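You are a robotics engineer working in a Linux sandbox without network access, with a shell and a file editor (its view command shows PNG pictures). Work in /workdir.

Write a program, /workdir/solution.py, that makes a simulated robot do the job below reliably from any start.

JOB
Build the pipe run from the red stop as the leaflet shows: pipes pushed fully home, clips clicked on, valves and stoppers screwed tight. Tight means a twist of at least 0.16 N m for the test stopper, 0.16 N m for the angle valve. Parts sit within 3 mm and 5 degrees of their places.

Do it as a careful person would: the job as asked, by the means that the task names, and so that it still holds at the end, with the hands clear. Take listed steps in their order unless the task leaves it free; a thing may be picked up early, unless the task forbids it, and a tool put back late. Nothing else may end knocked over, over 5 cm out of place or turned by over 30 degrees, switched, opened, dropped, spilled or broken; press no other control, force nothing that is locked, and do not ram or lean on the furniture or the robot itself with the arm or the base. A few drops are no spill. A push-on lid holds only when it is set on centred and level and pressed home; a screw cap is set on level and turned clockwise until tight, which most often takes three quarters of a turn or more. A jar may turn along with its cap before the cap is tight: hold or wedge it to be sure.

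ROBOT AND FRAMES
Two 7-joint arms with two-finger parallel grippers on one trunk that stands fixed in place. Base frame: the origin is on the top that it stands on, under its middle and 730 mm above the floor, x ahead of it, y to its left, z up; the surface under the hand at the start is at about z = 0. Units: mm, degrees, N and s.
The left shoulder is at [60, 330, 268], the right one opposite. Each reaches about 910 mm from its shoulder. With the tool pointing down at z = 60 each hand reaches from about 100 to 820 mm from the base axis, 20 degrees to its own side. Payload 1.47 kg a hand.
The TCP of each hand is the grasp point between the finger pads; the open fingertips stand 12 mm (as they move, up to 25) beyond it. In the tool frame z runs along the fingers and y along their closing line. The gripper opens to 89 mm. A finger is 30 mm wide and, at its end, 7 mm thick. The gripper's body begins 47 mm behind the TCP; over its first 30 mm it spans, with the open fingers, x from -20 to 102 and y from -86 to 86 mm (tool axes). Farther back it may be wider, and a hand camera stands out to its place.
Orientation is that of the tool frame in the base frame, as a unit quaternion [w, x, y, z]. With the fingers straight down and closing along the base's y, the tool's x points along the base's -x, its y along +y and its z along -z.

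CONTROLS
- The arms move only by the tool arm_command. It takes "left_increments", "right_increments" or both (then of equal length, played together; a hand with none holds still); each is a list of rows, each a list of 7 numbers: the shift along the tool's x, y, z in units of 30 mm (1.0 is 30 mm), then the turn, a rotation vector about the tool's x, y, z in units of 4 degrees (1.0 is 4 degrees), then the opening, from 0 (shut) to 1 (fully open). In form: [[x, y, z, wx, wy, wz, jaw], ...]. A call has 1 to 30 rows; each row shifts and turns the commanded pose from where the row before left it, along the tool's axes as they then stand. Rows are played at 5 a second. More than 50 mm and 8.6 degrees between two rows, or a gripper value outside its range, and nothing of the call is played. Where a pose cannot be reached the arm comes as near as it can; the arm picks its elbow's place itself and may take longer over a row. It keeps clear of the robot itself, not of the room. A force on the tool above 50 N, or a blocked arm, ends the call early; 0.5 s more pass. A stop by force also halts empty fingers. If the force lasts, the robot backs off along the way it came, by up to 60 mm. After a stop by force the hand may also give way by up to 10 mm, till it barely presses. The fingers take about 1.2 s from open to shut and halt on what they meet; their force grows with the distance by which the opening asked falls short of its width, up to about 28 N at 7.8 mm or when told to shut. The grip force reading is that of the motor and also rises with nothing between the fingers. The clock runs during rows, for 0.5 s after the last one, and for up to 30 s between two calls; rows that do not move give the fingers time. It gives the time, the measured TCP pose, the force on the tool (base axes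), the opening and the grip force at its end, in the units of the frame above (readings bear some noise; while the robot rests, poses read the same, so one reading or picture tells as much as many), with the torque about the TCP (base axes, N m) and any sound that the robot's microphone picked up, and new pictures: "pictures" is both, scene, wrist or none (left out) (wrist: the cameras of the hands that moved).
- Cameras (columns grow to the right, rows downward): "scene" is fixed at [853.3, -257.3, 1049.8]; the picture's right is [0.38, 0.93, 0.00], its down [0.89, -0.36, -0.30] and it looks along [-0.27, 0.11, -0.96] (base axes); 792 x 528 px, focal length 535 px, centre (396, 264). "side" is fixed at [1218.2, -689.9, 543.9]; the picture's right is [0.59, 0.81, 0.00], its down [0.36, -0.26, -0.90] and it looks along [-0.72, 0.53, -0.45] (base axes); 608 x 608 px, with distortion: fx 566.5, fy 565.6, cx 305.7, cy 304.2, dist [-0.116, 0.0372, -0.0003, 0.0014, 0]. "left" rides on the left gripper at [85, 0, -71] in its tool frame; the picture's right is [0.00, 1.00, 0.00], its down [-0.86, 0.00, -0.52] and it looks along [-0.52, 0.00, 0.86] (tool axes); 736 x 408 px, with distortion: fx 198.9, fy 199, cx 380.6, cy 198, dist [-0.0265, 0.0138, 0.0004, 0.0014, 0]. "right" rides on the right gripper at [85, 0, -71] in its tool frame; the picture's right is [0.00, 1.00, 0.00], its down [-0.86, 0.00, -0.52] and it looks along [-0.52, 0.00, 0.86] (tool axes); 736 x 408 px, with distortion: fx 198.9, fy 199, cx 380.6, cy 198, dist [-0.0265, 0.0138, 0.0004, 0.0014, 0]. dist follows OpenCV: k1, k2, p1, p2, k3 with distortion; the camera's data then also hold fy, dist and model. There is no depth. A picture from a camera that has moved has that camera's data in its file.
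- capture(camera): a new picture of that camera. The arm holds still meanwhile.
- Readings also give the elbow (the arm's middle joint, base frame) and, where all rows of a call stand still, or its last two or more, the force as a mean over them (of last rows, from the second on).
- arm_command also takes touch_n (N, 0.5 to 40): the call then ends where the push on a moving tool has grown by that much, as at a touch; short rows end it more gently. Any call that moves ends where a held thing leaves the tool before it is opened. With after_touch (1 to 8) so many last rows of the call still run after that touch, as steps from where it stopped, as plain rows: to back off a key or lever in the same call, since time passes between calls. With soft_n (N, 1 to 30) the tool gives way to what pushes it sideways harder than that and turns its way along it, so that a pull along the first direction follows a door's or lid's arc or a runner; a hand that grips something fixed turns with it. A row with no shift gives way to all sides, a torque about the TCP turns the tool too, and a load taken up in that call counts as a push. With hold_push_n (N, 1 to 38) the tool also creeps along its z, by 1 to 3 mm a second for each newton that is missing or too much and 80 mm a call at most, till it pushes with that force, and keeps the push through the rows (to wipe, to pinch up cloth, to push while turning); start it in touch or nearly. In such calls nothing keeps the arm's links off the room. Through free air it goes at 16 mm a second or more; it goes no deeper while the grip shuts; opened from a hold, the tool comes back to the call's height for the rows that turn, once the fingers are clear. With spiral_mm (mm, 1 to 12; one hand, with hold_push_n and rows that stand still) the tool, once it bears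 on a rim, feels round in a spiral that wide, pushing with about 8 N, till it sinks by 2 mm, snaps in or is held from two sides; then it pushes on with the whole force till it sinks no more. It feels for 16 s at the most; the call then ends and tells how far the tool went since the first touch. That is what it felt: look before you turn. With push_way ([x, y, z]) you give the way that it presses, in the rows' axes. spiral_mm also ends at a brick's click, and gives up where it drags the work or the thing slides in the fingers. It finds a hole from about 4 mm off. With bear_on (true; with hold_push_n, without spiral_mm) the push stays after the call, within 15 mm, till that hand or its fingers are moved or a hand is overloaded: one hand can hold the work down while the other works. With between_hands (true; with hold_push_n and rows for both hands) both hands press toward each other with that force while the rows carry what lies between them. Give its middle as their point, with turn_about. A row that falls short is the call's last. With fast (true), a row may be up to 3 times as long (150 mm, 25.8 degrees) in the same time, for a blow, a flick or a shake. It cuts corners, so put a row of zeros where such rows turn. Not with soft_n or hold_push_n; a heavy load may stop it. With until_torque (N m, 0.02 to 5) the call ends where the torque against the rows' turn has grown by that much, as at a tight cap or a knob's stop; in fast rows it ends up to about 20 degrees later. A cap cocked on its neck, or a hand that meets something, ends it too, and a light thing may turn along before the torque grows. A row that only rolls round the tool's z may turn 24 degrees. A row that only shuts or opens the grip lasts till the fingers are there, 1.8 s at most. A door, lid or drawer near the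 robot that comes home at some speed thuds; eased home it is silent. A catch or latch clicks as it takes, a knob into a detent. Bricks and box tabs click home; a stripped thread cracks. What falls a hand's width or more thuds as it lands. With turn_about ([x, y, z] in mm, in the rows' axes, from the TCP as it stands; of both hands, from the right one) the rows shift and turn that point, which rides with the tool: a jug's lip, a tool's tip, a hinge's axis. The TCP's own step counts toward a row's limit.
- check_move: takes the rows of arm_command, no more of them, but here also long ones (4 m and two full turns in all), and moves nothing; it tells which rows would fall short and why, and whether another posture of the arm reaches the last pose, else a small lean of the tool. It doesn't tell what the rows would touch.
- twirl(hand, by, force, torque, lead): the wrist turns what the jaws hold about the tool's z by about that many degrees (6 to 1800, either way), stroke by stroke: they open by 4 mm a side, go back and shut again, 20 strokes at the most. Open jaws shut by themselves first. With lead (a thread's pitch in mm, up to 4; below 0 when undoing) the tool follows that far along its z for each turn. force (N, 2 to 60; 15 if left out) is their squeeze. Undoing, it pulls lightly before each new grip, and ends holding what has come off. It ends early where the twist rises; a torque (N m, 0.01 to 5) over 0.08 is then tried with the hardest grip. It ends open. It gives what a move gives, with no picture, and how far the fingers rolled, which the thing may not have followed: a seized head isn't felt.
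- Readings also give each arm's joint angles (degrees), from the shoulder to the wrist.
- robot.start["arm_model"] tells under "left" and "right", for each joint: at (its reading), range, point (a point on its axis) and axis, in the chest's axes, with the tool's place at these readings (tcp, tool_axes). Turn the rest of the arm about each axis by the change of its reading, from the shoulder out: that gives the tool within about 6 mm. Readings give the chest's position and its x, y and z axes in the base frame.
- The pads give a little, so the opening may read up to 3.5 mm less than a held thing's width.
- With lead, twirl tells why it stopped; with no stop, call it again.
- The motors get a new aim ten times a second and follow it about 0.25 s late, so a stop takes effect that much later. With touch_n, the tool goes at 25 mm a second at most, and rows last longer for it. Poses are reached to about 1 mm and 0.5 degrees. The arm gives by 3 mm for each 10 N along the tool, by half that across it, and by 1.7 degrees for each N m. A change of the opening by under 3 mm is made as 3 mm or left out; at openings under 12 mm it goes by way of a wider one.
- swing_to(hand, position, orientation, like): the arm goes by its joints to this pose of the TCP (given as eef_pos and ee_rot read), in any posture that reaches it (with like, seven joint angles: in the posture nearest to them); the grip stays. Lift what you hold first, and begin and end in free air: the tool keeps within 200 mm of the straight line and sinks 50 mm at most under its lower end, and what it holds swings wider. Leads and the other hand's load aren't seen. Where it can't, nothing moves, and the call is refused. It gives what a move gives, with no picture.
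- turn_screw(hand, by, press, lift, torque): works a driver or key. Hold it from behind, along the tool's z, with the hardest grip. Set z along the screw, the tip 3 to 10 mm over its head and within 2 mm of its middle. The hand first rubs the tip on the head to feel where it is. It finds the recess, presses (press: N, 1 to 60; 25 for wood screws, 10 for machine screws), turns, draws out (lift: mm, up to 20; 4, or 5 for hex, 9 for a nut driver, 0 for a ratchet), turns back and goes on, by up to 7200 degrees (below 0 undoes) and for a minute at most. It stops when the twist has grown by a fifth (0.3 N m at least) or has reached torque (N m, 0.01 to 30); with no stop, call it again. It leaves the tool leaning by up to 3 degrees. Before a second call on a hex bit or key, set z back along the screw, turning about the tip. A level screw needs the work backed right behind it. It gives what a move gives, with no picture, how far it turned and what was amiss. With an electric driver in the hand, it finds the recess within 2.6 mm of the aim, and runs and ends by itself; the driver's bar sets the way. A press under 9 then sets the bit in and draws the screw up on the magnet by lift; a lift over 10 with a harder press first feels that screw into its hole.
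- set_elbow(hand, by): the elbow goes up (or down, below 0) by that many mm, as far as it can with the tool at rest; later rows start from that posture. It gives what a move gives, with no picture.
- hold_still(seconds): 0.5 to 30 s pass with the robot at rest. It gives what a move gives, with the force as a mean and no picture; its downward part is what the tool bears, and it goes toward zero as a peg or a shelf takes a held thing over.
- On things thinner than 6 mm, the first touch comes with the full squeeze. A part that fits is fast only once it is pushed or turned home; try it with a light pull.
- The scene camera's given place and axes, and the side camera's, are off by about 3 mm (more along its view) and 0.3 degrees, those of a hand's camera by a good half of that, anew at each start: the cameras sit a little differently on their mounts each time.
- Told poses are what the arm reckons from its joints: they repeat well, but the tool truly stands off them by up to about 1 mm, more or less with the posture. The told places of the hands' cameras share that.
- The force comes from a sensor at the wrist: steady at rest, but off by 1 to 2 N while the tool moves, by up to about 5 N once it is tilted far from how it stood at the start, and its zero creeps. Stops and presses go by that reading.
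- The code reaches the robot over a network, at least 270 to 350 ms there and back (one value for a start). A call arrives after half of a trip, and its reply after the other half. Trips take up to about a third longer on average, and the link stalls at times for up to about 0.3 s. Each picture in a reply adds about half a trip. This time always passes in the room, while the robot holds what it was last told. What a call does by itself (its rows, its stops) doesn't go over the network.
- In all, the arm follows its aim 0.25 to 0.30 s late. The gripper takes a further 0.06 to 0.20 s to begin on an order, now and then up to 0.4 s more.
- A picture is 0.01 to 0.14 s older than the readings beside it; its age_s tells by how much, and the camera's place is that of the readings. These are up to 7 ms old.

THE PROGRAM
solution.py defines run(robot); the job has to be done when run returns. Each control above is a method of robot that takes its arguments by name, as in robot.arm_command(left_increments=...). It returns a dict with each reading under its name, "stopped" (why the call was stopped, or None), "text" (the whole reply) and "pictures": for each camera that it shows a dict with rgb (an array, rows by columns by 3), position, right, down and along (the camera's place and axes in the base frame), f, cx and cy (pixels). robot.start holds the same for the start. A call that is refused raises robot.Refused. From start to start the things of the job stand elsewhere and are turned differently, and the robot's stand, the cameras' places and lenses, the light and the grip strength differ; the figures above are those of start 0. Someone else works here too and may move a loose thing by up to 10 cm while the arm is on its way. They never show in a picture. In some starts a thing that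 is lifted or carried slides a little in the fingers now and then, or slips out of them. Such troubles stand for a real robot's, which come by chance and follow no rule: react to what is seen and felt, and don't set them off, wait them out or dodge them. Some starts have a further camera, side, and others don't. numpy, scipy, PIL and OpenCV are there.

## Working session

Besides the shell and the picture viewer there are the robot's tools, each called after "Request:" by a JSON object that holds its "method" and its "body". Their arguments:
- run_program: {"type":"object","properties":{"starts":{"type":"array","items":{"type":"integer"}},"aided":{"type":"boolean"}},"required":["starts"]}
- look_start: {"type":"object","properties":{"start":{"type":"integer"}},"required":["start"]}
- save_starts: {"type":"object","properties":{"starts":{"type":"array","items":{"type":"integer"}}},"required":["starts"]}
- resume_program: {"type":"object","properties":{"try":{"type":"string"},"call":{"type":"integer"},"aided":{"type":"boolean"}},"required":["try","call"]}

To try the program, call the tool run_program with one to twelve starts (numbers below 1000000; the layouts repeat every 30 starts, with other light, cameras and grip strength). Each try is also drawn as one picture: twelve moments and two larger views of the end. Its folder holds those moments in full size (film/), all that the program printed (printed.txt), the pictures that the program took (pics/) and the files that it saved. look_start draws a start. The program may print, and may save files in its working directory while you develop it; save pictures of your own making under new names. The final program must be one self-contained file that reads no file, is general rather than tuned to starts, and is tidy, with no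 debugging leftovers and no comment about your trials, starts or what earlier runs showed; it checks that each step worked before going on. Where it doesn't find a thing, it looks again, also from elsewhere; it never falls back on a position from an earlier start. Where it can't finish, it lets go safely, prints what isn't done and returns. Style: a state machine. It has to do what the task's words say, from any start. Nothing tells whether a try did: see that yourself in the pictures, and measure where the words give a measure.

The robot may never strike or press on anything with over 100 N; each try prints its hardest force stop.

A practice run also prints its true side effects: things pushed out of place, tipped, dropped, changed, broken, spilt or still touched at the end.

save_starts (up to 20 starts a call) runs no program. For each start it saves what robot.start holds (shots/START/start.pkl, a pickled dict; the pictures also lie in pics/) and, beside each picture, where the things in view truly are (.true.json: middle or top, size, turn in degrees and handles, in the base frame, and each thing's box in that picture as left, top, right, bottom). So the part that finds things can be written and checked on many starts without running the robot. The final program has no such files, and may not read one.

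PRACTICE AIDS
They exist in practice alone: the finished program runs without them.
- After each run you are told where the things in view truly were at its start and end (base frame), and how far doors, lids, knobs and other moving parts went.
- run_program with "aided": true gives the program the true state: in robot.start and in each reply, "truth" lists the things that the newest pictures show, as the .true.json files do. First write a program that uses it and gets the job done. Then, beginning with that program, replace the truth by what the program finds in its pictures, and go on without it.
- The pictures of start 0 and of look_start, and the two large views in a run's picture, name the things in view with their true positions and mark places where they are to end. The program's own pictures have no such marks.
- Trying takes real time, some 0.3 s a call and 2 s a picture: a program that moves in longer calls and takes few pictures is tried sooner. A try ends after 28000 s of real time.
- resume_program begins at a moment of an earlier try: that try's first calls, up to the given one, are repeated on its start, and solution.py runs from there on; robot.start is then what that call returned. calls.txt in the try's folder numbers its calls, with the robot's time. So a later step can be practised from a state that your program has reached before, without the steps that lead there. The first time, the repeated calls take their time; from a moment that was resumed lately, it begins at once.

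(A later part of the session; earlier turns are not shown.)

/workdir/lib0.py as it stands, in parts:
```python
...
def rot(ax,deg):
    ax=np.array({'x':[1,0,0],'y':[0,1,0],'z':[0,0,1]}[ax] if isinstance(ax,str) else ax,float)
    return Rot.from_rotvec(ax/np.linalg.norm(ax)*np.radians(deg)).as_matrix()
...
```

Request:
{"method": "run_program", "body": {"starts": [1], "aided": true}}

```text
start 1: the program ran to its end; ended at 186 s after 130 calls; force stops 0; side effects: none; picture: runs/005_start1/film.png
truly, at the start (base frame, mm): brass elbow middle [388.0, -320.0, 35.0], turned -129.0 degrees; copper pipe middle [560.0, -155.0, 27.0], turned 90.0 degrees; brass tee middle [609.0, -393.0, 35.0], turned 14.0 degrees; copper pipe middle [560.0, -20.0, 27.0], turned 90.0 degrees; brass tee middle [684.0, 224.0, 35.0], turned 72.0 degrees; copper pipe middle [560.0, 115.0, 27.0], turned 90.0 degrees; brass elbow middle [398.0, 259.0, 35.0], turned -71.0 degrees; pipe clip middle [697.0, -86.0, 20.0], turned -72.0 degrees; pipe clip middle [644.0, 131.0, 20.0], turned 122.0 degrees; pipe clip middle [516.0, 272.0, 20.0], turned 43.0 degrees; test stopper middle [658.0, -278.0, 26.0], turned 117.0 degrees; angle valve middle [698.0, -152.0, 25.0], turned 23.0 degrees; angle valve middle [524.0, 356.0, 25.0], turned 72.0 degrees; test stopper middle [671.0, -10.0, 26.0], turned 33.0 degrees; leaflet middle [222.0, -22.0, 133.0], turned 93.0 degrees; mounting rail middle [465.0, -20.0, 23.0], turned 90.0 degrees
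truly, at the end (base frame, mm): brass elbow middle [388.0, -320.0, 35.0], turned -129.0 degrees; copper pipe middle [560.0, -155.0, 27.0], turned 90.0 degrees; brass tee middle [609.0, -393.0, 35.0], turned 14.0 degrees; copper pipe middle [560.0, -20.0, 27.0], turned 90.0 degrees; brass tee middle [684.0, 224.0, 35.0], turned 72.0 degrees; copper pipe middle [560.0, 115.0, 27.0], turned 90.0 degrees; brass elbow middle [398.0, 259.0, 35.0], turned -71.0 degrees; pipe clip middle [697.0, -86.0, 20.0], turned -72.0 degrees; pipe clip middle [644.0, 131.0, 20.0], turned 122.0 degrees; pipe clip middle [516.0, 272.0, 20.0], turned 43.0 degrees; test stopper middle [658.0, -278.0, 26.0], turned 117.0 degrees; angle valve middle [698.0, -152.0, 25.0], turned 23.0 degrees; angle valve middle [524.0, 356.0, 25.0], turned 72.0 degrees; test stopper middle [671.0, -10.0, 26.0], turned 33.0 degrees; mounting rail middle [465.0, -20.0, 23.0], turned 90.0 degrees; pipe run job board middle [535.0, -20.0, 14.0], turned 90.0 degrees
truly, parts that move: kitchen scale tare button slides from 0 (shut) to 2 (open) mm: -0 at the start, -0 to -0 on the way, -0 at the end
 J [11.7, -3.2, -9.6, 138.6, 18.6, 45.6, -100.8] t 155.2
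right go [ 465.  -274.4   60.1] -> [ 465.  -274.8   60.3] angerr 0.34 F [0.3, 0.1, 0.3] gap 88.9 J [11.8, 6.6, -8.7, 141.0, 27.2, 34.9, -109.5] t 156.5
right go [ 465.  -274.8  130. ] -> [ 464.4 -274.4  129.8] angerr 0.27 F [0.6, 0.1, -0.3] gap 88.9 J [11.4, -3.4, -9.5, 139.0, 19.1, 45.5, -101.6] t 158.2
right go [ 465.  -242.7  130. ] -> [ 464.8 -242.5  129.7] angerr 0.18 F [0.2, 0.3, -0.2] gap 88.9 J [20.1, 5.2, 3.6, 128.8, -28.1, 60.4, -49.2] t 160.3
right go [ 465.  -242.7   83.3] -> [ 465.5 -242.1   82.9] angerr 0.14 F [0.1, 0.3, 0.2] gap 88.9 J [19.9, 10.8, 3.2, 130.4, -30.8, 53.9, -45.3] t 161.6
right go [ 465.5 -242.1  130. ] -> [ 465.  -242.9  131.2] angerr 0.35 F [0.0, 0.0, 0.1] gap 88.9 J [19.6, 4.8, 3.8, 129.0, -27.8, 60.1, -49.6] t 163.5
right go [ 519.4 -150.   130. ] -> [ 520.2 -150.   129.8] angerr 0.21 F [0.0, -0.2, -0.2] gap 88.9 J [11.0, 21.1, 9.4, 104.8, 1.4, 67.7, -160.6] t 167.0
right go [ 519.4 -150.    60.1] -> [ 519.7 -150.1   59.7] angerr 0.21 F [0.4, -0.5, 0.3] gap 88.9 J [11.0, 27.4, 9.5, 108.1, 0.3, 58.2, -160.3] t 168.3
right go [ 519.7 -150.1  130. ] -> [ 518.8 -150.2  130.6] angerr 0.36 F [-0.1, -0.1, 0.2] gap 88.9 J [10.0, 20.5, 10.6, 105.5, 1.1, 67.2, -160.1] t 170.2
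right go [ 487.7 -150.   130. ] -> [ 487.7 -150.   129.1] angerr 0.29 F [0.2, 0.2, -0.3] gap 88.9 J [12.0, -2.5, 10.2, 146.1, -37.9, 14.9, -122.4] t 172.2
right go [ 487.7 -150.    83.3] -> [ 487.6 -149.    83.7] angerr 0.28 F [0.3, 0.4, -0.1] gap 88.9 J [11.0, 5.8, 8.5, 144.0, -58.2, 10.7, -104.9] t 173.5
right go [ 487.6 -149.   130. ] -> [ 487.8 -149.4  129.6] angerr 0.11 F [0.4, 0.2, -0.1] gap 88.9 J [10.8, -2.6, 11.6, 146.0, -36.4, 15.3, -124.0] t 175.3
right go [ 465.  -204.4  130. ] -> [ 464.6 -205.   130.4] angerr 0.36 F [0.3, 0.2, -0.3] gap 88.9 J [7.2, -1.9, 4.6, 137.7, 20.5, 43.3, -92.9] t 178.8
right go [ 465.  -204.4   60.1] -> [ 465.8 -204.8   60. ] angerr 0.40 F [0.0, 0.2, 0.3] gap 88.9 J [7.8, 7.7, 5.5, 140.2, 24.9, 31.2, -98.2] t 180.1
right go [ 465.8 -204.8  130. ] -> [ 465.3 -204.6  130.8] angerr 0.23 F [0.5, -0.1, -0.4] gap 88.9 J [7.4, -2.2, 4.7, 138.0, 20.0, 42.7, -92.6] t 181.8
right go [ 465.  -172.7  130. ] -> [ 465.1 -172.6  129.2] angerr 0.31 F [0.4, -0.5, 0.0] gap 88.9 J [18.9, 11.1, 13.3, 120.9, -26.7, 65.4, -42.7] t 183.7
right go [ 465.  -172.7   83.3] -> [ 464.7 -172.5   83.5] angerr 0.42 F [0.3, -0.2, 0.3] gap 88.9 J [19.1, 16.1, 12.6, 122.6, -29.5, 59.8, -39.5] t 185.0
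```

```bash
cd /workdir; cat > /tmp/c.py <<'E'
import cv2,numpy as np,pickle,sys
run=sys.argv[1]
rows=[]
for n in sys.argv[2:]:
    ims=[]
    for y in (0,-90):
        for e in (85,45):
            d=pickle.load(open(f'{run}/{n}_{y}_{e}_right.pkl','rb'))
            ims.append(cv2.resize(d['rgb'][156-70:156+70,380-70:380+70,::-1],None,fx=2.8,fy=2.8,interpolation=cv2.INTER_CUBIC))
    rows.append(np.hstack(ims))
cv2.imwrite('v/a.png',np.vstack(rows))
E
python3 /tmp/c.py runs/005_start1 elbow tee stop valve; cp v/a.png v/b.png; python3 /tmp/c.py runs/005_start1 clip pipe red seat
```

```text
(no output)
```

View /workdir/v/b.png

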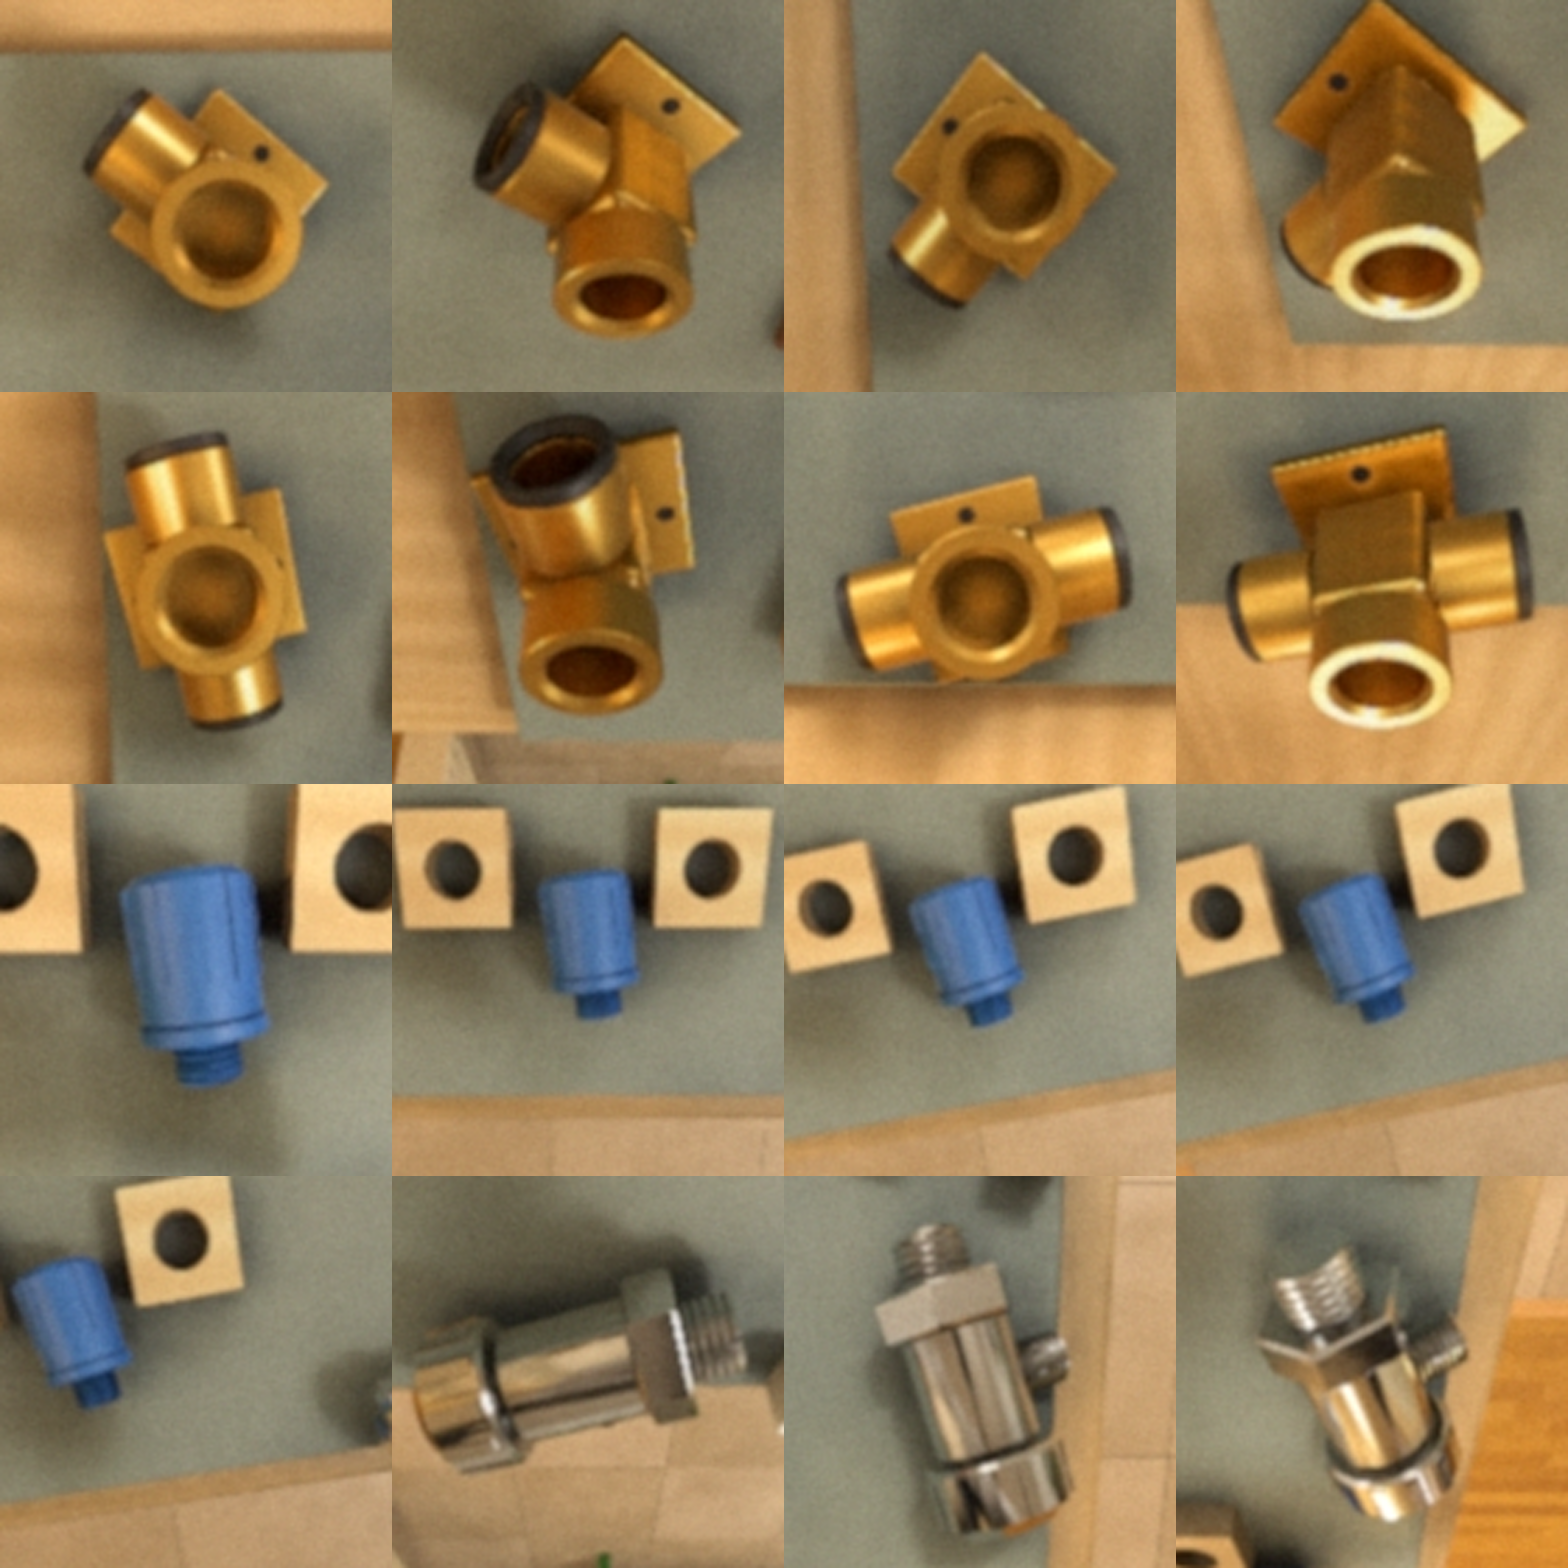

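View /workdir/v/a.png

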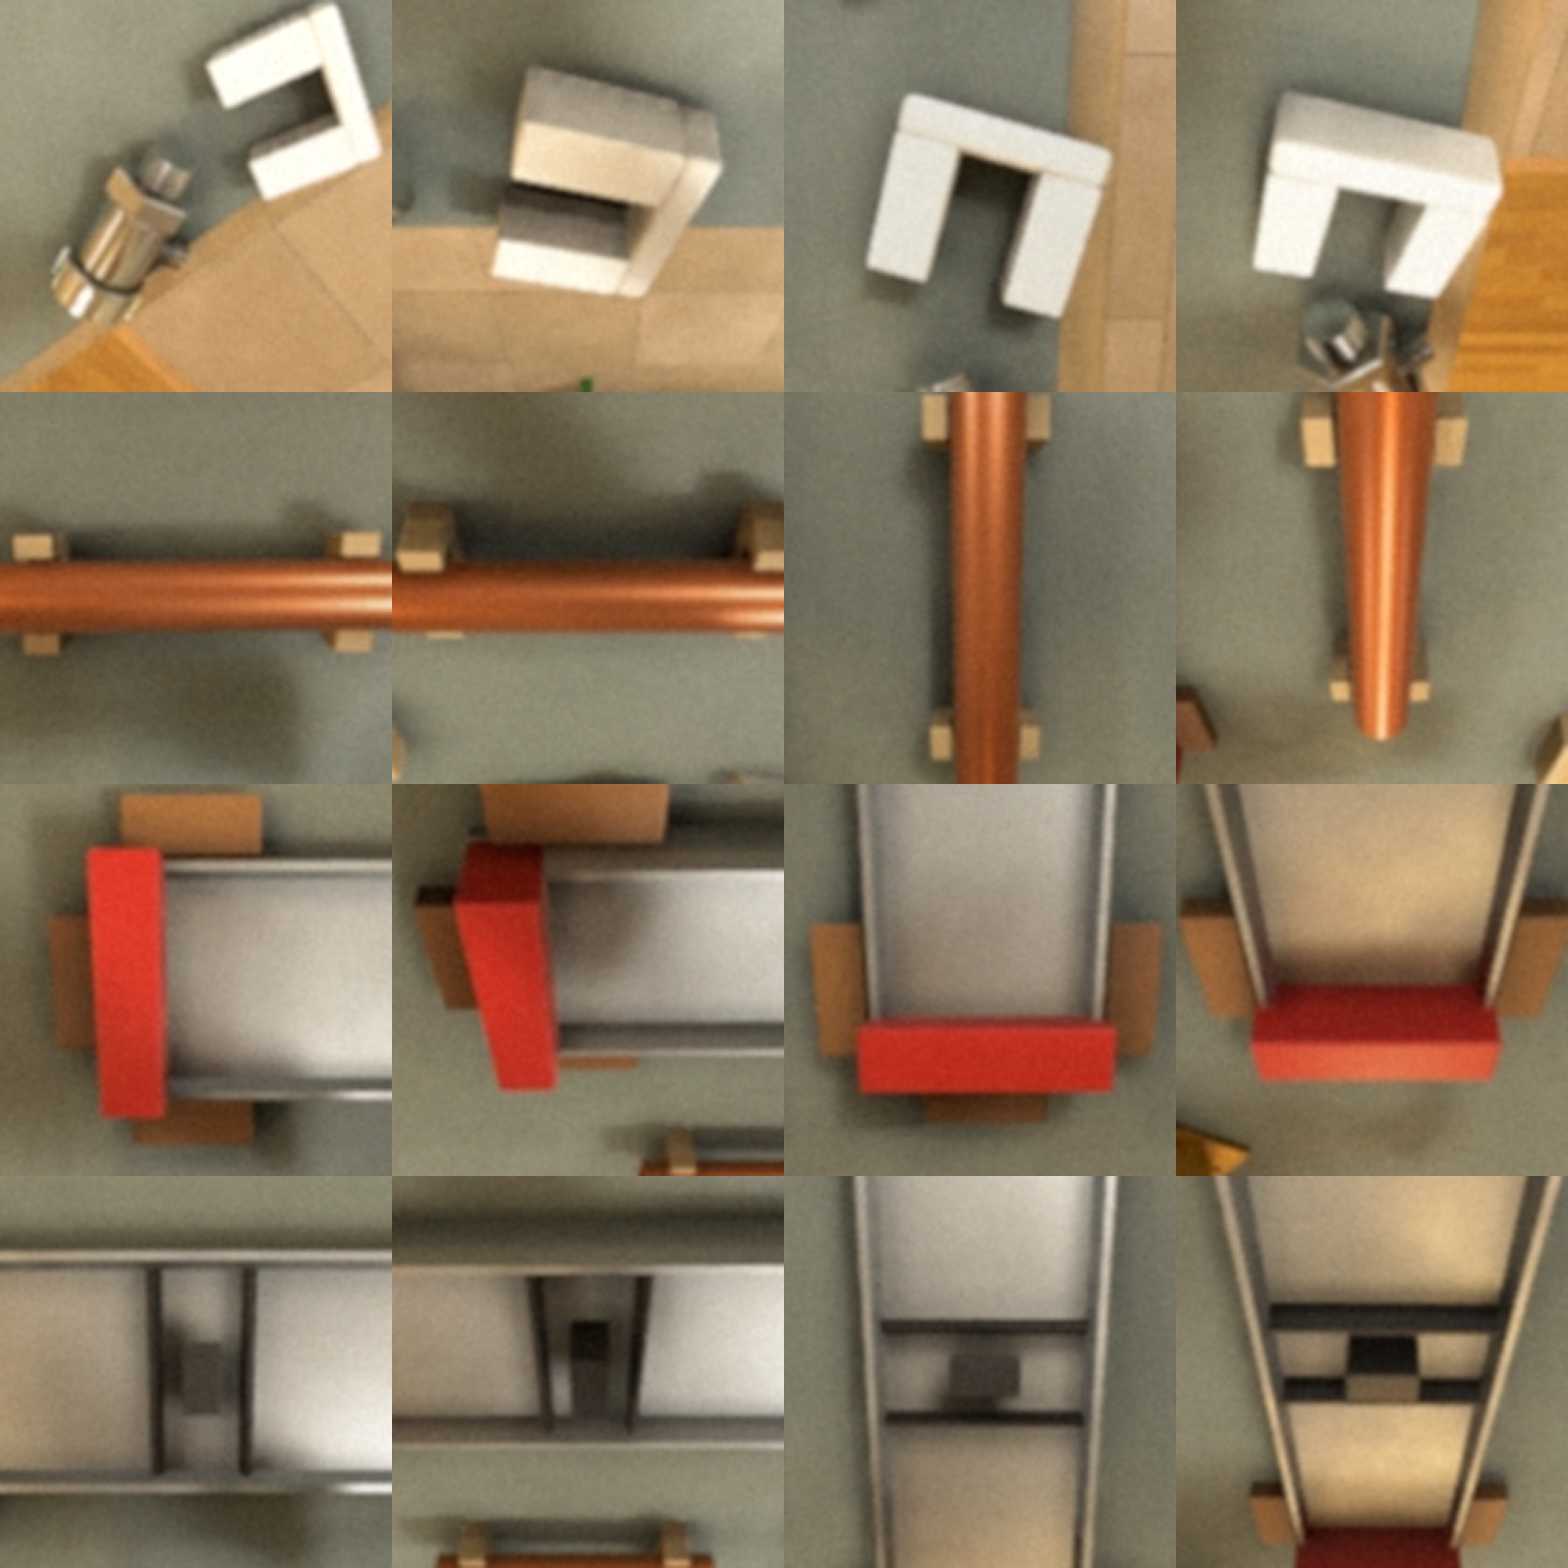

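```bash
cd /workdir; sed -n 1,64p runs/005_start1/printed.txt | cut -c1-190 | sed 's/F \[[^]]*\] gap 88.9//'
```

```text
left go [400 450 350] -> [399.3 450.4 350.2] angerr 0.32  J [56.0, -45.4, -49.1, 116.9, -32.6, 95.4, -166.8] t 1.8
right go [ 450 -300  250] -> [ 451.  -300.   249.8] angerr 0.20  J [50.7, -21.3, -41.3, 129.0, -14.9, 68.1, -162.9] t 3.9
right go [ 451.  -300.   249.8] -> [ 450.8 -299.7  250. ] angerr 0.16  J [50.7, -21.5, -41.1, 129.1, -15.0, 68.1, -162.6] t 5.0
right go [ 442.4 -320.   130. ] -> [ 442.7 -319.3  129.7] angerr 0.29  J [104.2, -9.6, -101.1, 129.8, -9.7, 62.8, -170.5] t 7.1
right go [ 442.4 -320.    70.1] -> [ 442.  -319.7   70.6] angerr 0.58  J [116.2, -20.6, -114.0, 132.6, -21.6, 55.2, -161.6] t 8.3
right go [ 442.  -319.7  130. ] -> [ 442.1 -319.4  129.4] angerr 0.43  J [98.2, -19.5, -93.6, 129.7, -19.6, 64.7, -162.1] t 10.2
right go [ 410.7 -320.   130. ] -> [ 410.4 -320.1  130.6] angerr 0.20  J [41.3, -37.0, -51.7, 166.0, -66.5, 25.5, -132.2] t 12.0
right go [ 410.7 -320.    93.3] -> [ 410.9 -321.    93.2] angerr 0.38  J [40.9, -22.2, -55.1, 164.9, -78.3, 11.6, -120.6] t 13.1
right go [ 410.9 -321.   130. ] -> [ 410.4 -320.7  130.3] angerr 0.32  J [40.7, -36.5, -50.9, 166.0, -66.3, 25.2, -132.3] t 14.7
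right go [ 388.  -374.4  130. ] -> [ 388.8 -374.2  129.5] angerr 0.17  J [43.8, -29.5, -59.4, 150.4, -14.9, 49.6, -91.3] t 18.1
right go [ 388.  -374.4   70.1] -> [ 387.  -374.4   70.1] angerr 0.23  J [56.0, -20.6, -74.2, 154.0, -10.7, 36.7, -97.7] t 19.4
right go [ 387.  -374.4  130. ] -> [ 387.8 -375.4  130.2] angerr 0.44  J [43.4, -30.0, -59.3, 150.6, -15.5, 49.7, -91.1] t 21.1
right go [ 388.  -342.7  130. ] -> [ 387.5 -342.   130.7] angerr 0.29  J [38.7, -15.9, -26.0, 149.9, -38.3, 58.0, -51.3] t 23.0
right go [ 388.  -342.7   93.3] -> [ 387.  -342.5   92.4] angerr 0.43  J [38.2, -9.4, -27.0, 151.8, -39.8, 50.2, -48.7] t 24.2
right go [ 387.  -342.5  130. ] -> [ 387.1 -342.5  130.6] angerr 0.36  J [38.1, -15.9, -25.4, 150.0, -38.2, 57.9, -51.5] t 25.7
right go [ 663.4 -393.   130. ] -> [ 664.2 -390.8  130.1] angerr 0.16  J [-21.5, 48.4, 27.9, 64.9, -20.5, 85.5, -175.4] t 30.0
right go [ 663.4 -393.    70.1] -> [ 663.4 -394.9   71. ] angerr 0.19  J [-22.2, 51.6, 26.9, 69.2, -21.8, 78.2, -174.7] t 32.0
right go [ 663.4 -394.9  130. ] -> [ 663.7 -394.8  129.5] angerr 0.11  J [-21.8, 48.3, 27.8, 65.2, -20.5, 85.3, -175.7] t 33.8
right go [ 631.7 -393.   130. ] -> [ 631.6 -393.2  129.1] angerr 0.26  J [-46.1, 19.2, 38.0, 125.6, -26.2, 14.7, -168.1] t 35.8
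right go [ 631.7 -393.    93.3] -> [ 631.4 -393.5   92.7] angerr 0.33  J [-43.4, 24.4, 33.7, 125.0, -37.0, 11.2, -160.3] t 37.0
right go [ 631.4 -393.5  130. ] -> [ 630.9 -393.1  130.8] angerr 0.11  J [-50.7, 20.2, 42.6, 125.3, -29.7, 16.0, -166.2] t 38.6
right go [ 609.  -447.4  130. ] -> [ 608.7 -446.6  129.7] angerr 0.30  J [-42.1, 29.1, 30.1, 99.1, -0.9, 58.8, -104.2] t 42.8
right go [ 609.  -447.4   70.1] -> [ 610.  -447.8   70.8] angerr 0.18  J [-40.9, 34.6, 28.4, 101.3, -2.8, 51.3, -104.7] t 44.1
right go [ 610.  -447.8  130. ] -> [ 608.9 -447.5  129.4] angerr 0.13  J [-42.2, 29.1, 30.0, 99.2, -0.6, 58.7, -104.6] t 45.9
right go [ 609.  -415.7  130. ] -> [ 609.5 -416.5  131. ] angerr 0.55  J [-16.0, 23.8, 18.1, 105.4, -39.5, 58.8, -65.8] t 47.9
right go [ 609.  -415.7   93.3] -> [ 609.2 -415.1   93.7] angerr 0.23  J [-15.2, 27.4, 16.9, 106.4, -42.1, 55.4, -63.1] t 49.0
right go [ 609.2 -415.1  130. ] -> [ 608.4 -415.3  128.5] angerr 0.24  J [-15.6, 24.0, 17.9, 105.6, -39.5, 58.8, -66.3] t 50.5
STOP stopped in row 13 (right hand): the arm was blocked (upper arm on something outside); the commanded pose is now the measured one
right go [ 712.4 -278.   130. ] -> [ 704.3 -276.8  142.2] angerr 2.22  J [7.9, 58.5, -8.5, 40.7, 7.0, 94.0, -176.1] t 56.6
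right go [ 712.4 -278.    61.1] -> [ 713.5 -276.8   64.5] angerr 0.22  J [5.0, 66.4, -2.0, 38.8, 2.7, 88.6, -176.4] t 58.1
right go [ 713.5 -276.8  130. ] -> [ 711.  -277.9  126.3] angerr 0.16  J [4.0, 70.2, 0.8, 21.7, 0.2, 101.9, -175.6] t 60.1
right go [ 680.7 -278.   130. ] -> [ 710.3 -277.7  127.6] angerr 36.10  J [5.2, 83.6, 14.0, -3.8, -13.1, 110.1, -175.3] t 61.5
right go [ 680.7 -278.    84.3] -> [ 711.4 -277.7  127.6] angerr 36.10  J [5.1, 83.2, 14.0, -3.0, -13.1, 109.7, -175.3] t 62.5
right go [ 711.4 -277.7  130. ] -> [ 711.3 -277.6  129.2] angerr 0.00  J [5.1, 82.9, 14.0, -2.7, -13.1, 109.8, -175.2] t 64.1
right go [ 658.  -332.4  130. ] -> [ 709.8 -281.7  129.7] angerr 82.82  J [4.4, 83.0, 14.4, -2.9, -12.4, 110.3, -168.5] t 65.4
right go [ 658.  -332.4   61.1] -> [ 709.4 -284.   127.7] angerr 78.95  J [3.9, 83.6, 14.9, -3.8, -11.9, 110.4, -165.2] t 66.5
right go [ 709.4 -284.   130. ] -> [ 709.5 -284.2  129.6] angerr 0.00  J [3.9, 83.3, 14.9, -3.5, -11.9, 110.5, -165.2] t 68.1
right go [ 658.  -300.7  130. ] -> [ 709.6 -284.7  129.5] angerr 84.38  J [4.0, 83.6, 14.7, -4.0, -12.0, 110.6, -163.7] t 69.2
right go [ 658.  -300.7   84.3] -> [ 709.7 -284.5  129.8] angerr 83.27  J [4.2, 83.8, 14.6, -4.6, -12.1, 110.7, -162.7] t 70.2
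right go [ 709.7 -284.5  130. ] -> [ 709.7 -284.5  129.8] angerr 0.00  J [4.2, 83.8, 14.6, -4.6, -12.1, 110.7, -162.7] t 71.9
right go [ 752.4 -152.   130. ] -> [ 719.6 -250.8  130. ] angerr 10.18  J [3.2, 70.9, 15.1, 20.5, -11.2, 100.3, -161.4] t 73.2
right go [ 752.4 -152.    60.1] -> [ 719.9 -247.2  126.7] angerr 9.77  J [3.6, 71.5, 15.2, 20.0, -11.3, 100.2, -161.6] t 74.2
right go [ 719.9 -247.2  130. ] -> [ 718.9 -247.6  129.9] angerr 0.27  J [3.2, 68.6, 13.4, 24.8, -9.4, 98.4, -161.6] t 76.0
right go [ 720.7 -152.   130. ] -> [ 721.6 -152.7  131.1] angerr 0.21  J [11.0, 32.8, 5.6, 97.5, -22.1, 26.1, -147.1] t 78.0
right go [ 720.7 -152.    83.3] -> [ 720.8 -150.2   83.2] angerr 0.17  J [12.3, 37.6, 3.6, 98.1, -24.7, 20.7, -143.9] t 79.3
right go [ 720.8 -150.2  130. ] -> [ 721.1 -151.   129.5] angerr 0.00  J [10.4, 32.9, 6.4, 97.5, -23.0, 26.1, -146.4] t 81.3
right go [ 698.  -206.4  130. ] -> [ 697.8 -206.2  130.7] angerr 0.51  J [5.6, 39.5, 1.6, 78.1, 14.3, 61.6, -89.7] t 84.7
right go [ 698.  -206.4   60.1] -> [ 698.4 -206.5   59.6] angerr 0.38  J [4.8, 45.0, 2.8, 81.0, 15.2, 53.4, -92.5] t 86.1
right go [ 698.4 -206.5  130. ] -> [ 697.3 -206.   130.1] angerr 0.11  J [4.6, 39.4, 2.9, 78.6, 14.0, 61.2, -90.2] t 88.1
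right go [ 698.  -174.7  130. ] -> [ 698.1 -174.3  130.2] angerr 0.39  J [27.9, 53.3, -11.5, 56.0, -15.1, 80.6, -66.0] t 90.3
right go [ 698.  -174.7   83.3] -> [ 698.  -175.6   83.3] angerr 0.33  J [29.1, 56.6, -13.7, 58.4, -13.5, 75.9, -65.1] t 91.6
right go [ 698.  -175.6  130. ] -> [ 698.1 -175.7  129.2] angerr 0.11  J [28.9, 54.0, -13.6, 55.3, -13.7, 81.1, -66.8] t 93.4
right go [751.4 -86.  130. ] -> [ 725.  -128.9  130. ] angerr 45.72  J [19.9, 71.0, -0.9, 20.9, -7.2, 93.0, -118.5] t 95.8
right go [751.4 -86.   55.1] -> [ 723.9 -127.5  126.5] angerr 44.25  J [19.7, 71.1, -0.4, 21.2, -7.0, 92.9, -119.6] t 97.0
right go [ 723.9 -127.5  130. ] -> [ 723.3 -127.7  130. ] angerr 0.00  J [19.8, 69.9, -0.8, 22.9, -6.7, 92.4, -119.6] t 98.8
right go [719.7 -86.  130. ] -> [719.9 -85.6 130.9] angerr 0.21  J [24.6, 36.4, -3.4, 91.3, -16.2, 29.0, -145.2] t 101.1
right go [719.7 -86.   78.3] -> [720.5 -86.5  78.1] angerr 0.21  J [24.9, 41.6, -4.2, 92.0, -17.9, 23.2, -142.7] t 102.4
right go [720.5 -86.5 130. ] -> [720.1 -86.2 130. ] angerr 0.11  J [23.7, 36.5, -2.3, 91.1, -17.2, 29.2, -144.6] t 104.3
right go [ 697.  -140.4  130. ] -> [ 697.5 -141.6  129.8] angerr 0.25  J [15.4, 41.7, -4.7, 75.0, 19.4, 61.7, -86.9] t 107.8
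right go [ 697.  -140.4   55.1] -> [ 696.5 -139.6   55.2] angerr 0.03  J [16.5, 47.4, -5.2, 77.9, 21.9, 53.7, -89.8] t 109.2
right go [ 696.5 -139.6  130. ] -> [ 696.  -140.2  129.7] angerr 0.11  J [16.2, 41.7, -5.5, 75.0, 19.6, 62.0, -86.9] t 111.0
right go [ 697.  -108.7  130. ] -> [ 695.8 -108.9  129.8] angerr 0.14  J [33.7, 72.6, -31.0, 23.2, 5.3, 96.9, -69.0] t 113.5
right go [ 697.  -108.7   78.3] -> [ 698.6 -107.7   78.7] angerr 0.23  J [35.5, 71.4, -27.3, 34.1, 2.0, 87.6, -66.8] t 114.8
right go [ 698.6 -107.7  130. ] -> [ 697.2 -108.4  111.7] angerr 0.23  J [34.4, 70.6, -27.0, 29.7, 1.5, 92.4, -67.7] t 116.6
```

```bash
cd /workdir; cat > geo.py <<'E'
import numpy as np, cv2, pickle
from lib0 import *
def project(c,P):
    P=np.asarray(P,float); d=P-c['position']
    z=d@c['along']; x=d@c['right']/z; y=d@c['down']/z
    if 'dist' in c:
        k1,k2,p1,p2,k3=c['dist']; r=x*x+y*y; s=1+r*(k1+r*(k2+r*k3))
        x,y=x*s+2*p1*x*y+p2*(r+2*x*x), y*s+p1*(r+2*y*y)+2*p2*x*y
    return np.stack([c['cx']+c['f']*x,c['cy']+c.get('fy',c['f'])*y],-1)
def ortho(c,cx,cy,z,half=40,sc=6,yaw=0,grid=10):
    n=int(2*half*sc); a=(np.arange(n)+.5)/sc-half
    U,V=np.meshgrid(a,-a)
    R=rot('z',yaw)
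    P=np.stack([U,V,0*U],-1)@R.T+[cx,cy,z]
    uv=project(c,P).astype(np.float32)-0.5
    im=cv2.remap(c['rgb'][:,:,::-1],uv[...,0],uv[...,1],cv2.INTER_CUBIC)
    if grid:
        o=im.copy()
        for g in range(-half//grid*grid,half+1,grid):
            k=int((g+half)*sc); cv2.line(o,(k,0),(k,n),(255,255,0) if g else (0,0,255),1); cv2.line(o,(0,k),(n,k),(255,255,0) if g else (0,0,255),1)
        im=cv2.addWeighted(im,.7,o,.3,0)
    return im
def L(run,n): return pickle.load(open(f'runs/{run}/{n}.pkl','rb'))
E
cat > /tmp/d.py <<'E'
import sys; sys.path.insert(0,'/workdir')
from geo import *
r='005_start1'
def row(n,x,y,yaw,zs,views):
    return np.hstack([ortho(L(r,f'{n}_{v}_right'),x,y,z,40,5,yaw) for z,v in zip(zs,views)])
im=np.vstack([row('tee',609,-393,14,(15,15,58,34),('0_85','-90_85','0_85','-90_85')),
row('elbow',388,-320,-129,(15,15,58,34),('0_85','-90_85','0_85','-90_85')),
row('seat',465,-150,0,(24,24,20,20),('0_85','-90_85','0_85','-90_85')),
row('red',465,-220,0,(24,24,34,34),('0_85','-90_85','0_85','-90_85'))])
cv2.imwrite('v/a.png',im)
E
python3 /tmp/d.py
```

```text
(no output)
```

View /workdir/v/a.png

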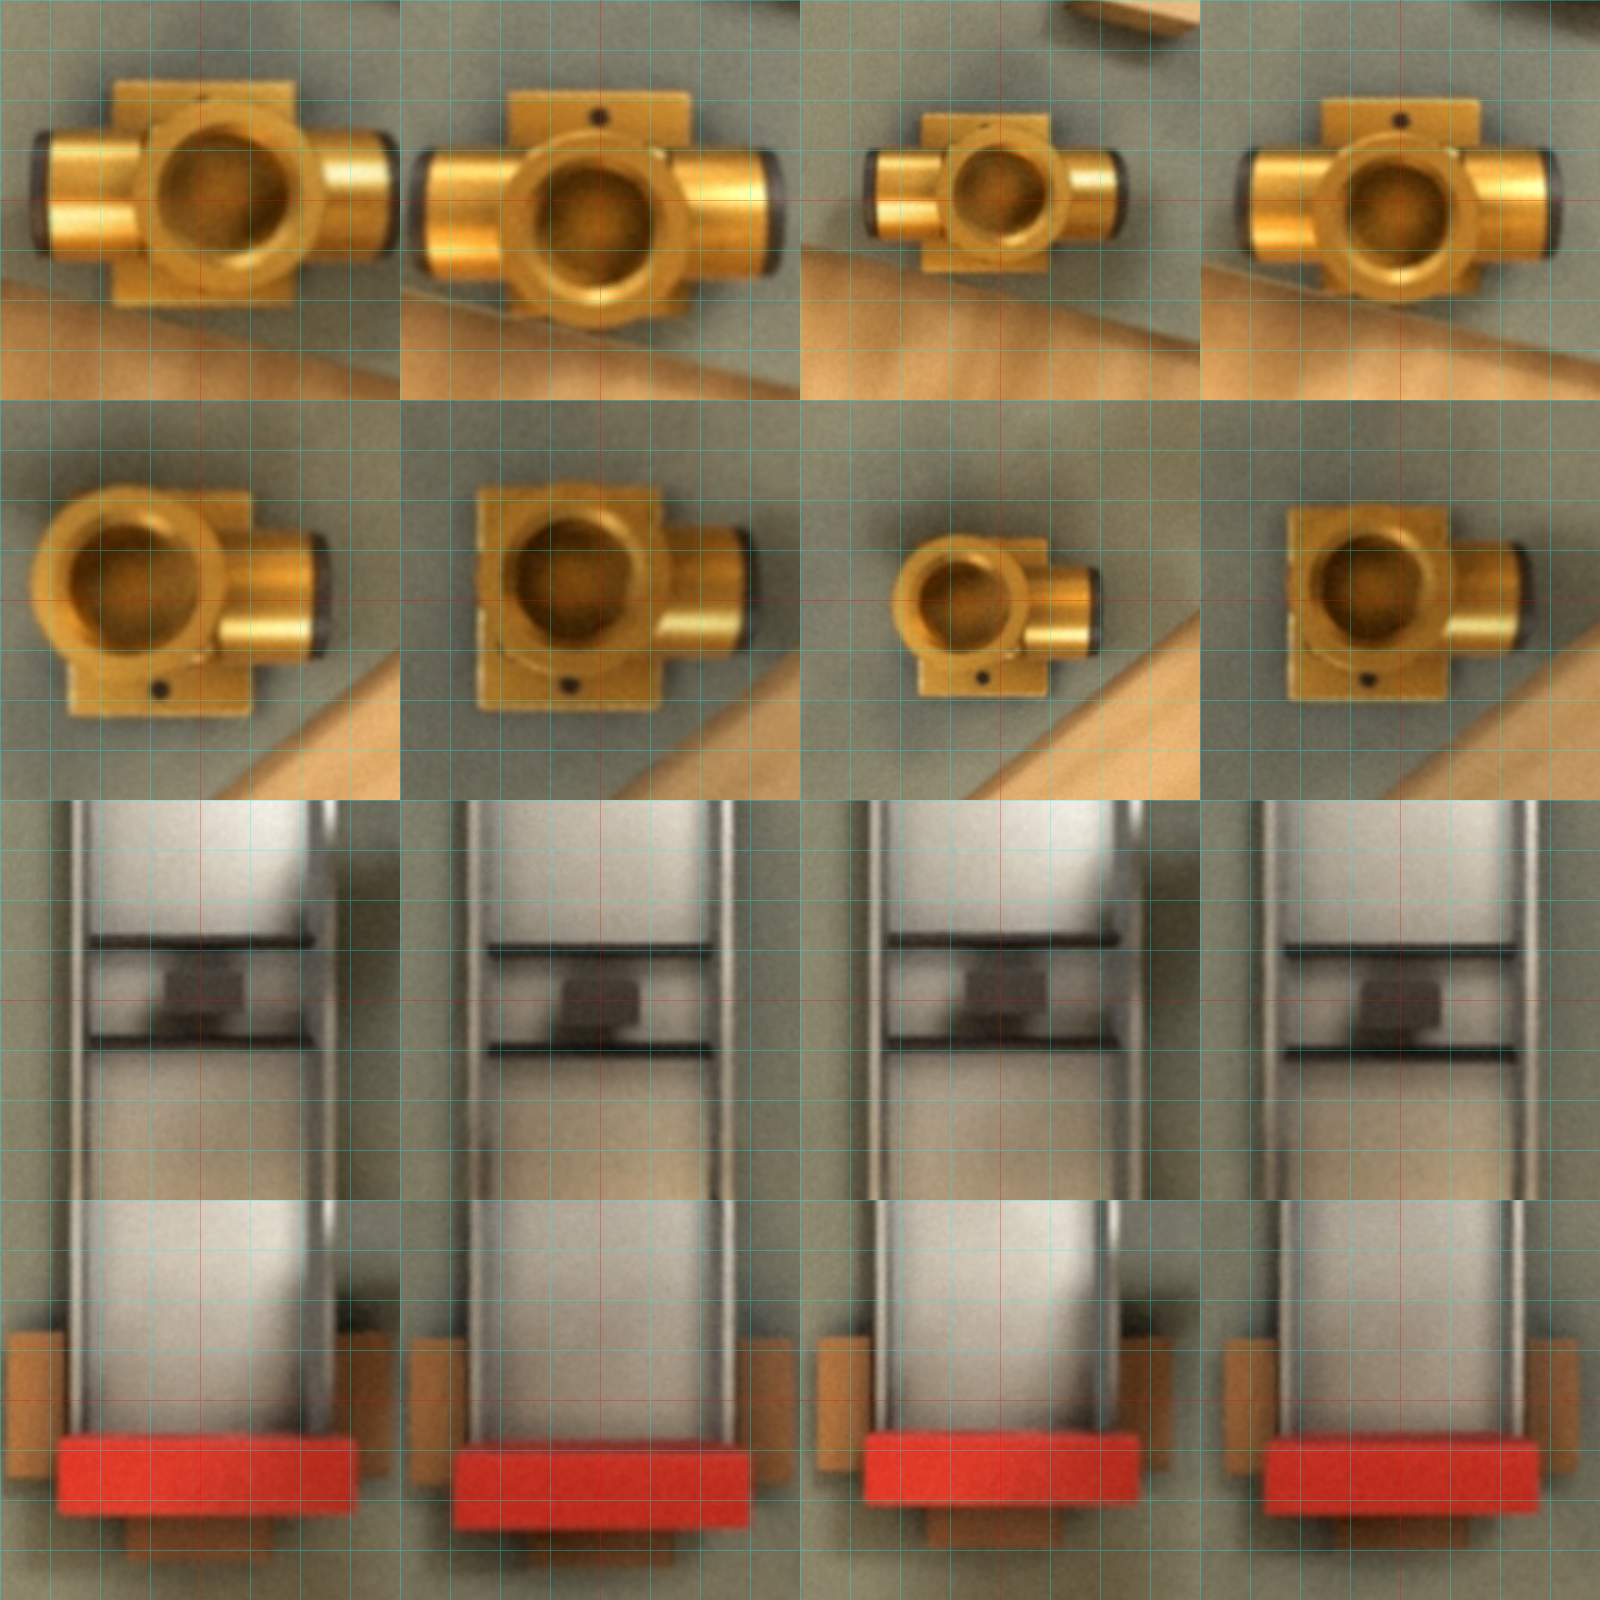

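```bash
cd /workdir; cat > lib1.py <<'E'
import numpy as np, cv2, pickle, json
from scipy.spatial.transform import Rotation as Rot
def q2R(q): return Rot.from_quat([q[1],q[2],q[3],q[0]]).as_matrix()
def R2q(R):
    q=Rot.from_matrix(R).as_quat(); return [float(q[3]),float(q[0]),float(q[1]),float(q[2])]
def rot(ax,deg):
    ax=np.array({'x':[1,0,0],'y':[0,1,0],'z':[0,0,1]}[ax] if isinstance(ax,str) else ax,float)
    return Rot.from_rotvec(ax/np.linalg.norm(ax)*np.radians(deg)).as_matrix()
DOWN=np.diag([-1.,1,-1])
def O(yaw,tilt=0): return rot('z',yaw)@DOWN@rot('y',tilt)
class H:
    def __init__(s,robot,h):
        s.r=robot; s.h=h; s.last=robot.start; s.jaw=min(1,s.last[h+'_finger_gap']/88.9); s.n=0; s.sync()
    def sync(s): s.p,s.R=s.pose()
    def g(s,k): return s.last[s.h+'_'+k]
    def pose(s): return np.array(s.g('eef_pos'),float),q2R(s.g('ee_rot'))
    def rows(s,p0,R0,p1,R1,step=40,ang=8):
        rv=Rot.from_matrix(R0.T@R1).as_rotvec()
        n=max(1,int(np.ceil(max(np.linalg.norm(p1-p0)/step,np.degrees(np.linalg.norm(rv))/ang))))
        out=[];R=R0
        for i in range(n):
            d=R.T@(p1-p0)/n
            out.append([*map(float,d/30),*map(float,np.degrees(rv)/n/4),float(s.jaw)])
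            R=R@Rot.from_rotvec(rv/n).as_matrix()
        return out
    def show(s,tag=''):
        r=s.last;p1,R1=s.pose()
        extra=[l for l in r['text'].split('\n') if not l.startswith(('left_','right_','chest','time_s','right joints','left joints'))]
        print(s.h[0],tag,np.round(s.p,1),'->',p1,'a%.1f'%np.degrees(Rot.from_matrix(s.R.T@R1).magnitude()),'F',s.g('contact_force'),'M',s.g('moment'),'gap',s.g('finger_gap'),'J',np.round(s.g('joint angles')).astype(int),'t',r['time_s'],' | '.join(extra))
    def cmd(s,rows,**k):
        for i in range(0,len(rows),30):
            s.last=s.r.arm_command(**{s.h+'_increments':rows[i:i+30]},**k)
            if s.last['stopped']: break
        return s.last
    def go(s,p,R=None,jaw=None,step=40,wait=0,quiet=False,**k):
        if R is None:R=s.R
        if jaw is not None:s.jaw=min(1,jaw/88.9)
        p=np.array(p,float)
        r=s.cmd(s.rows(s.p,s.R,p,R,step)+[[0]*6+[s.jaw]]*wait,**k)
        s.p,s.R=p,R
        if not quiet or r['stopped']: s.show('go')
        if r['stopped'] or 'hold_push_n' in k or 'soft_n' in k: s.sync()
        return r
    def by(s,d,**k): return s.go(s.p+np.array(d,float),**k)
    def grip(s,mm):
        s.jaw=min(1,mm/88.9); r=s.cmd([[0,0,0,0,0,0,s.jaw]]); s.show('grip');return r
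    def still(s,t=0.5):
        s.last=s.r.hold_still(seconds=t); s.show('still')
    def snap(s,name=None,cam=None):
        cam=cam or s.h
        r=s.r.capture(camera=cam); s.n+=1
        d=dict(r['pictures'][cam]); d['truth']=r.get('truth'); d['read']={k:v for k,v in s.last.items() if k not in('pictures','truth')}
        pickle.dump(d,open(f'{name or s.n}_{cam}.pkl','wb'))
        return r
    def truth(s,*names):
        r=s.r.capture(camera='scene')
        T=[t for t in r['truth'] if any(n in t['name'] for n in names)]
        for t in T: print('   T',t['name'],t['centre'],t['yaw'],t['tilt'],t['foot_top_z'])
        return T
E
cat lib1.py > solution.py; cat >> solution.py <<'E'
def run(robot):
    l=H(robot,'left'); r=H(robot,'right')
    l.go([400,450,350],O(60))
    r.go([450,-300,250],O(-90)); r.still(); r.still();r.still()
    r.go([500,-320,80],O(-90),wait=2); r.still()
    r.by([.3,0,0]); r.still(); r.by([.3,0,0]); r.still(); r.by([0,.5,0]); r.still(); r.by([0,0,-.5]); r.still()
    for j in (89,70,50,40,30,15,0):
        r.go([500,-320,45]); r.grip(j); r.snap(f'jaw{j}'); r.snap(f'jaw{j}','side')
        r.by([0,0,-30],step=2,touch_n=3); r.still()
E
```

```text
(no output)
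```

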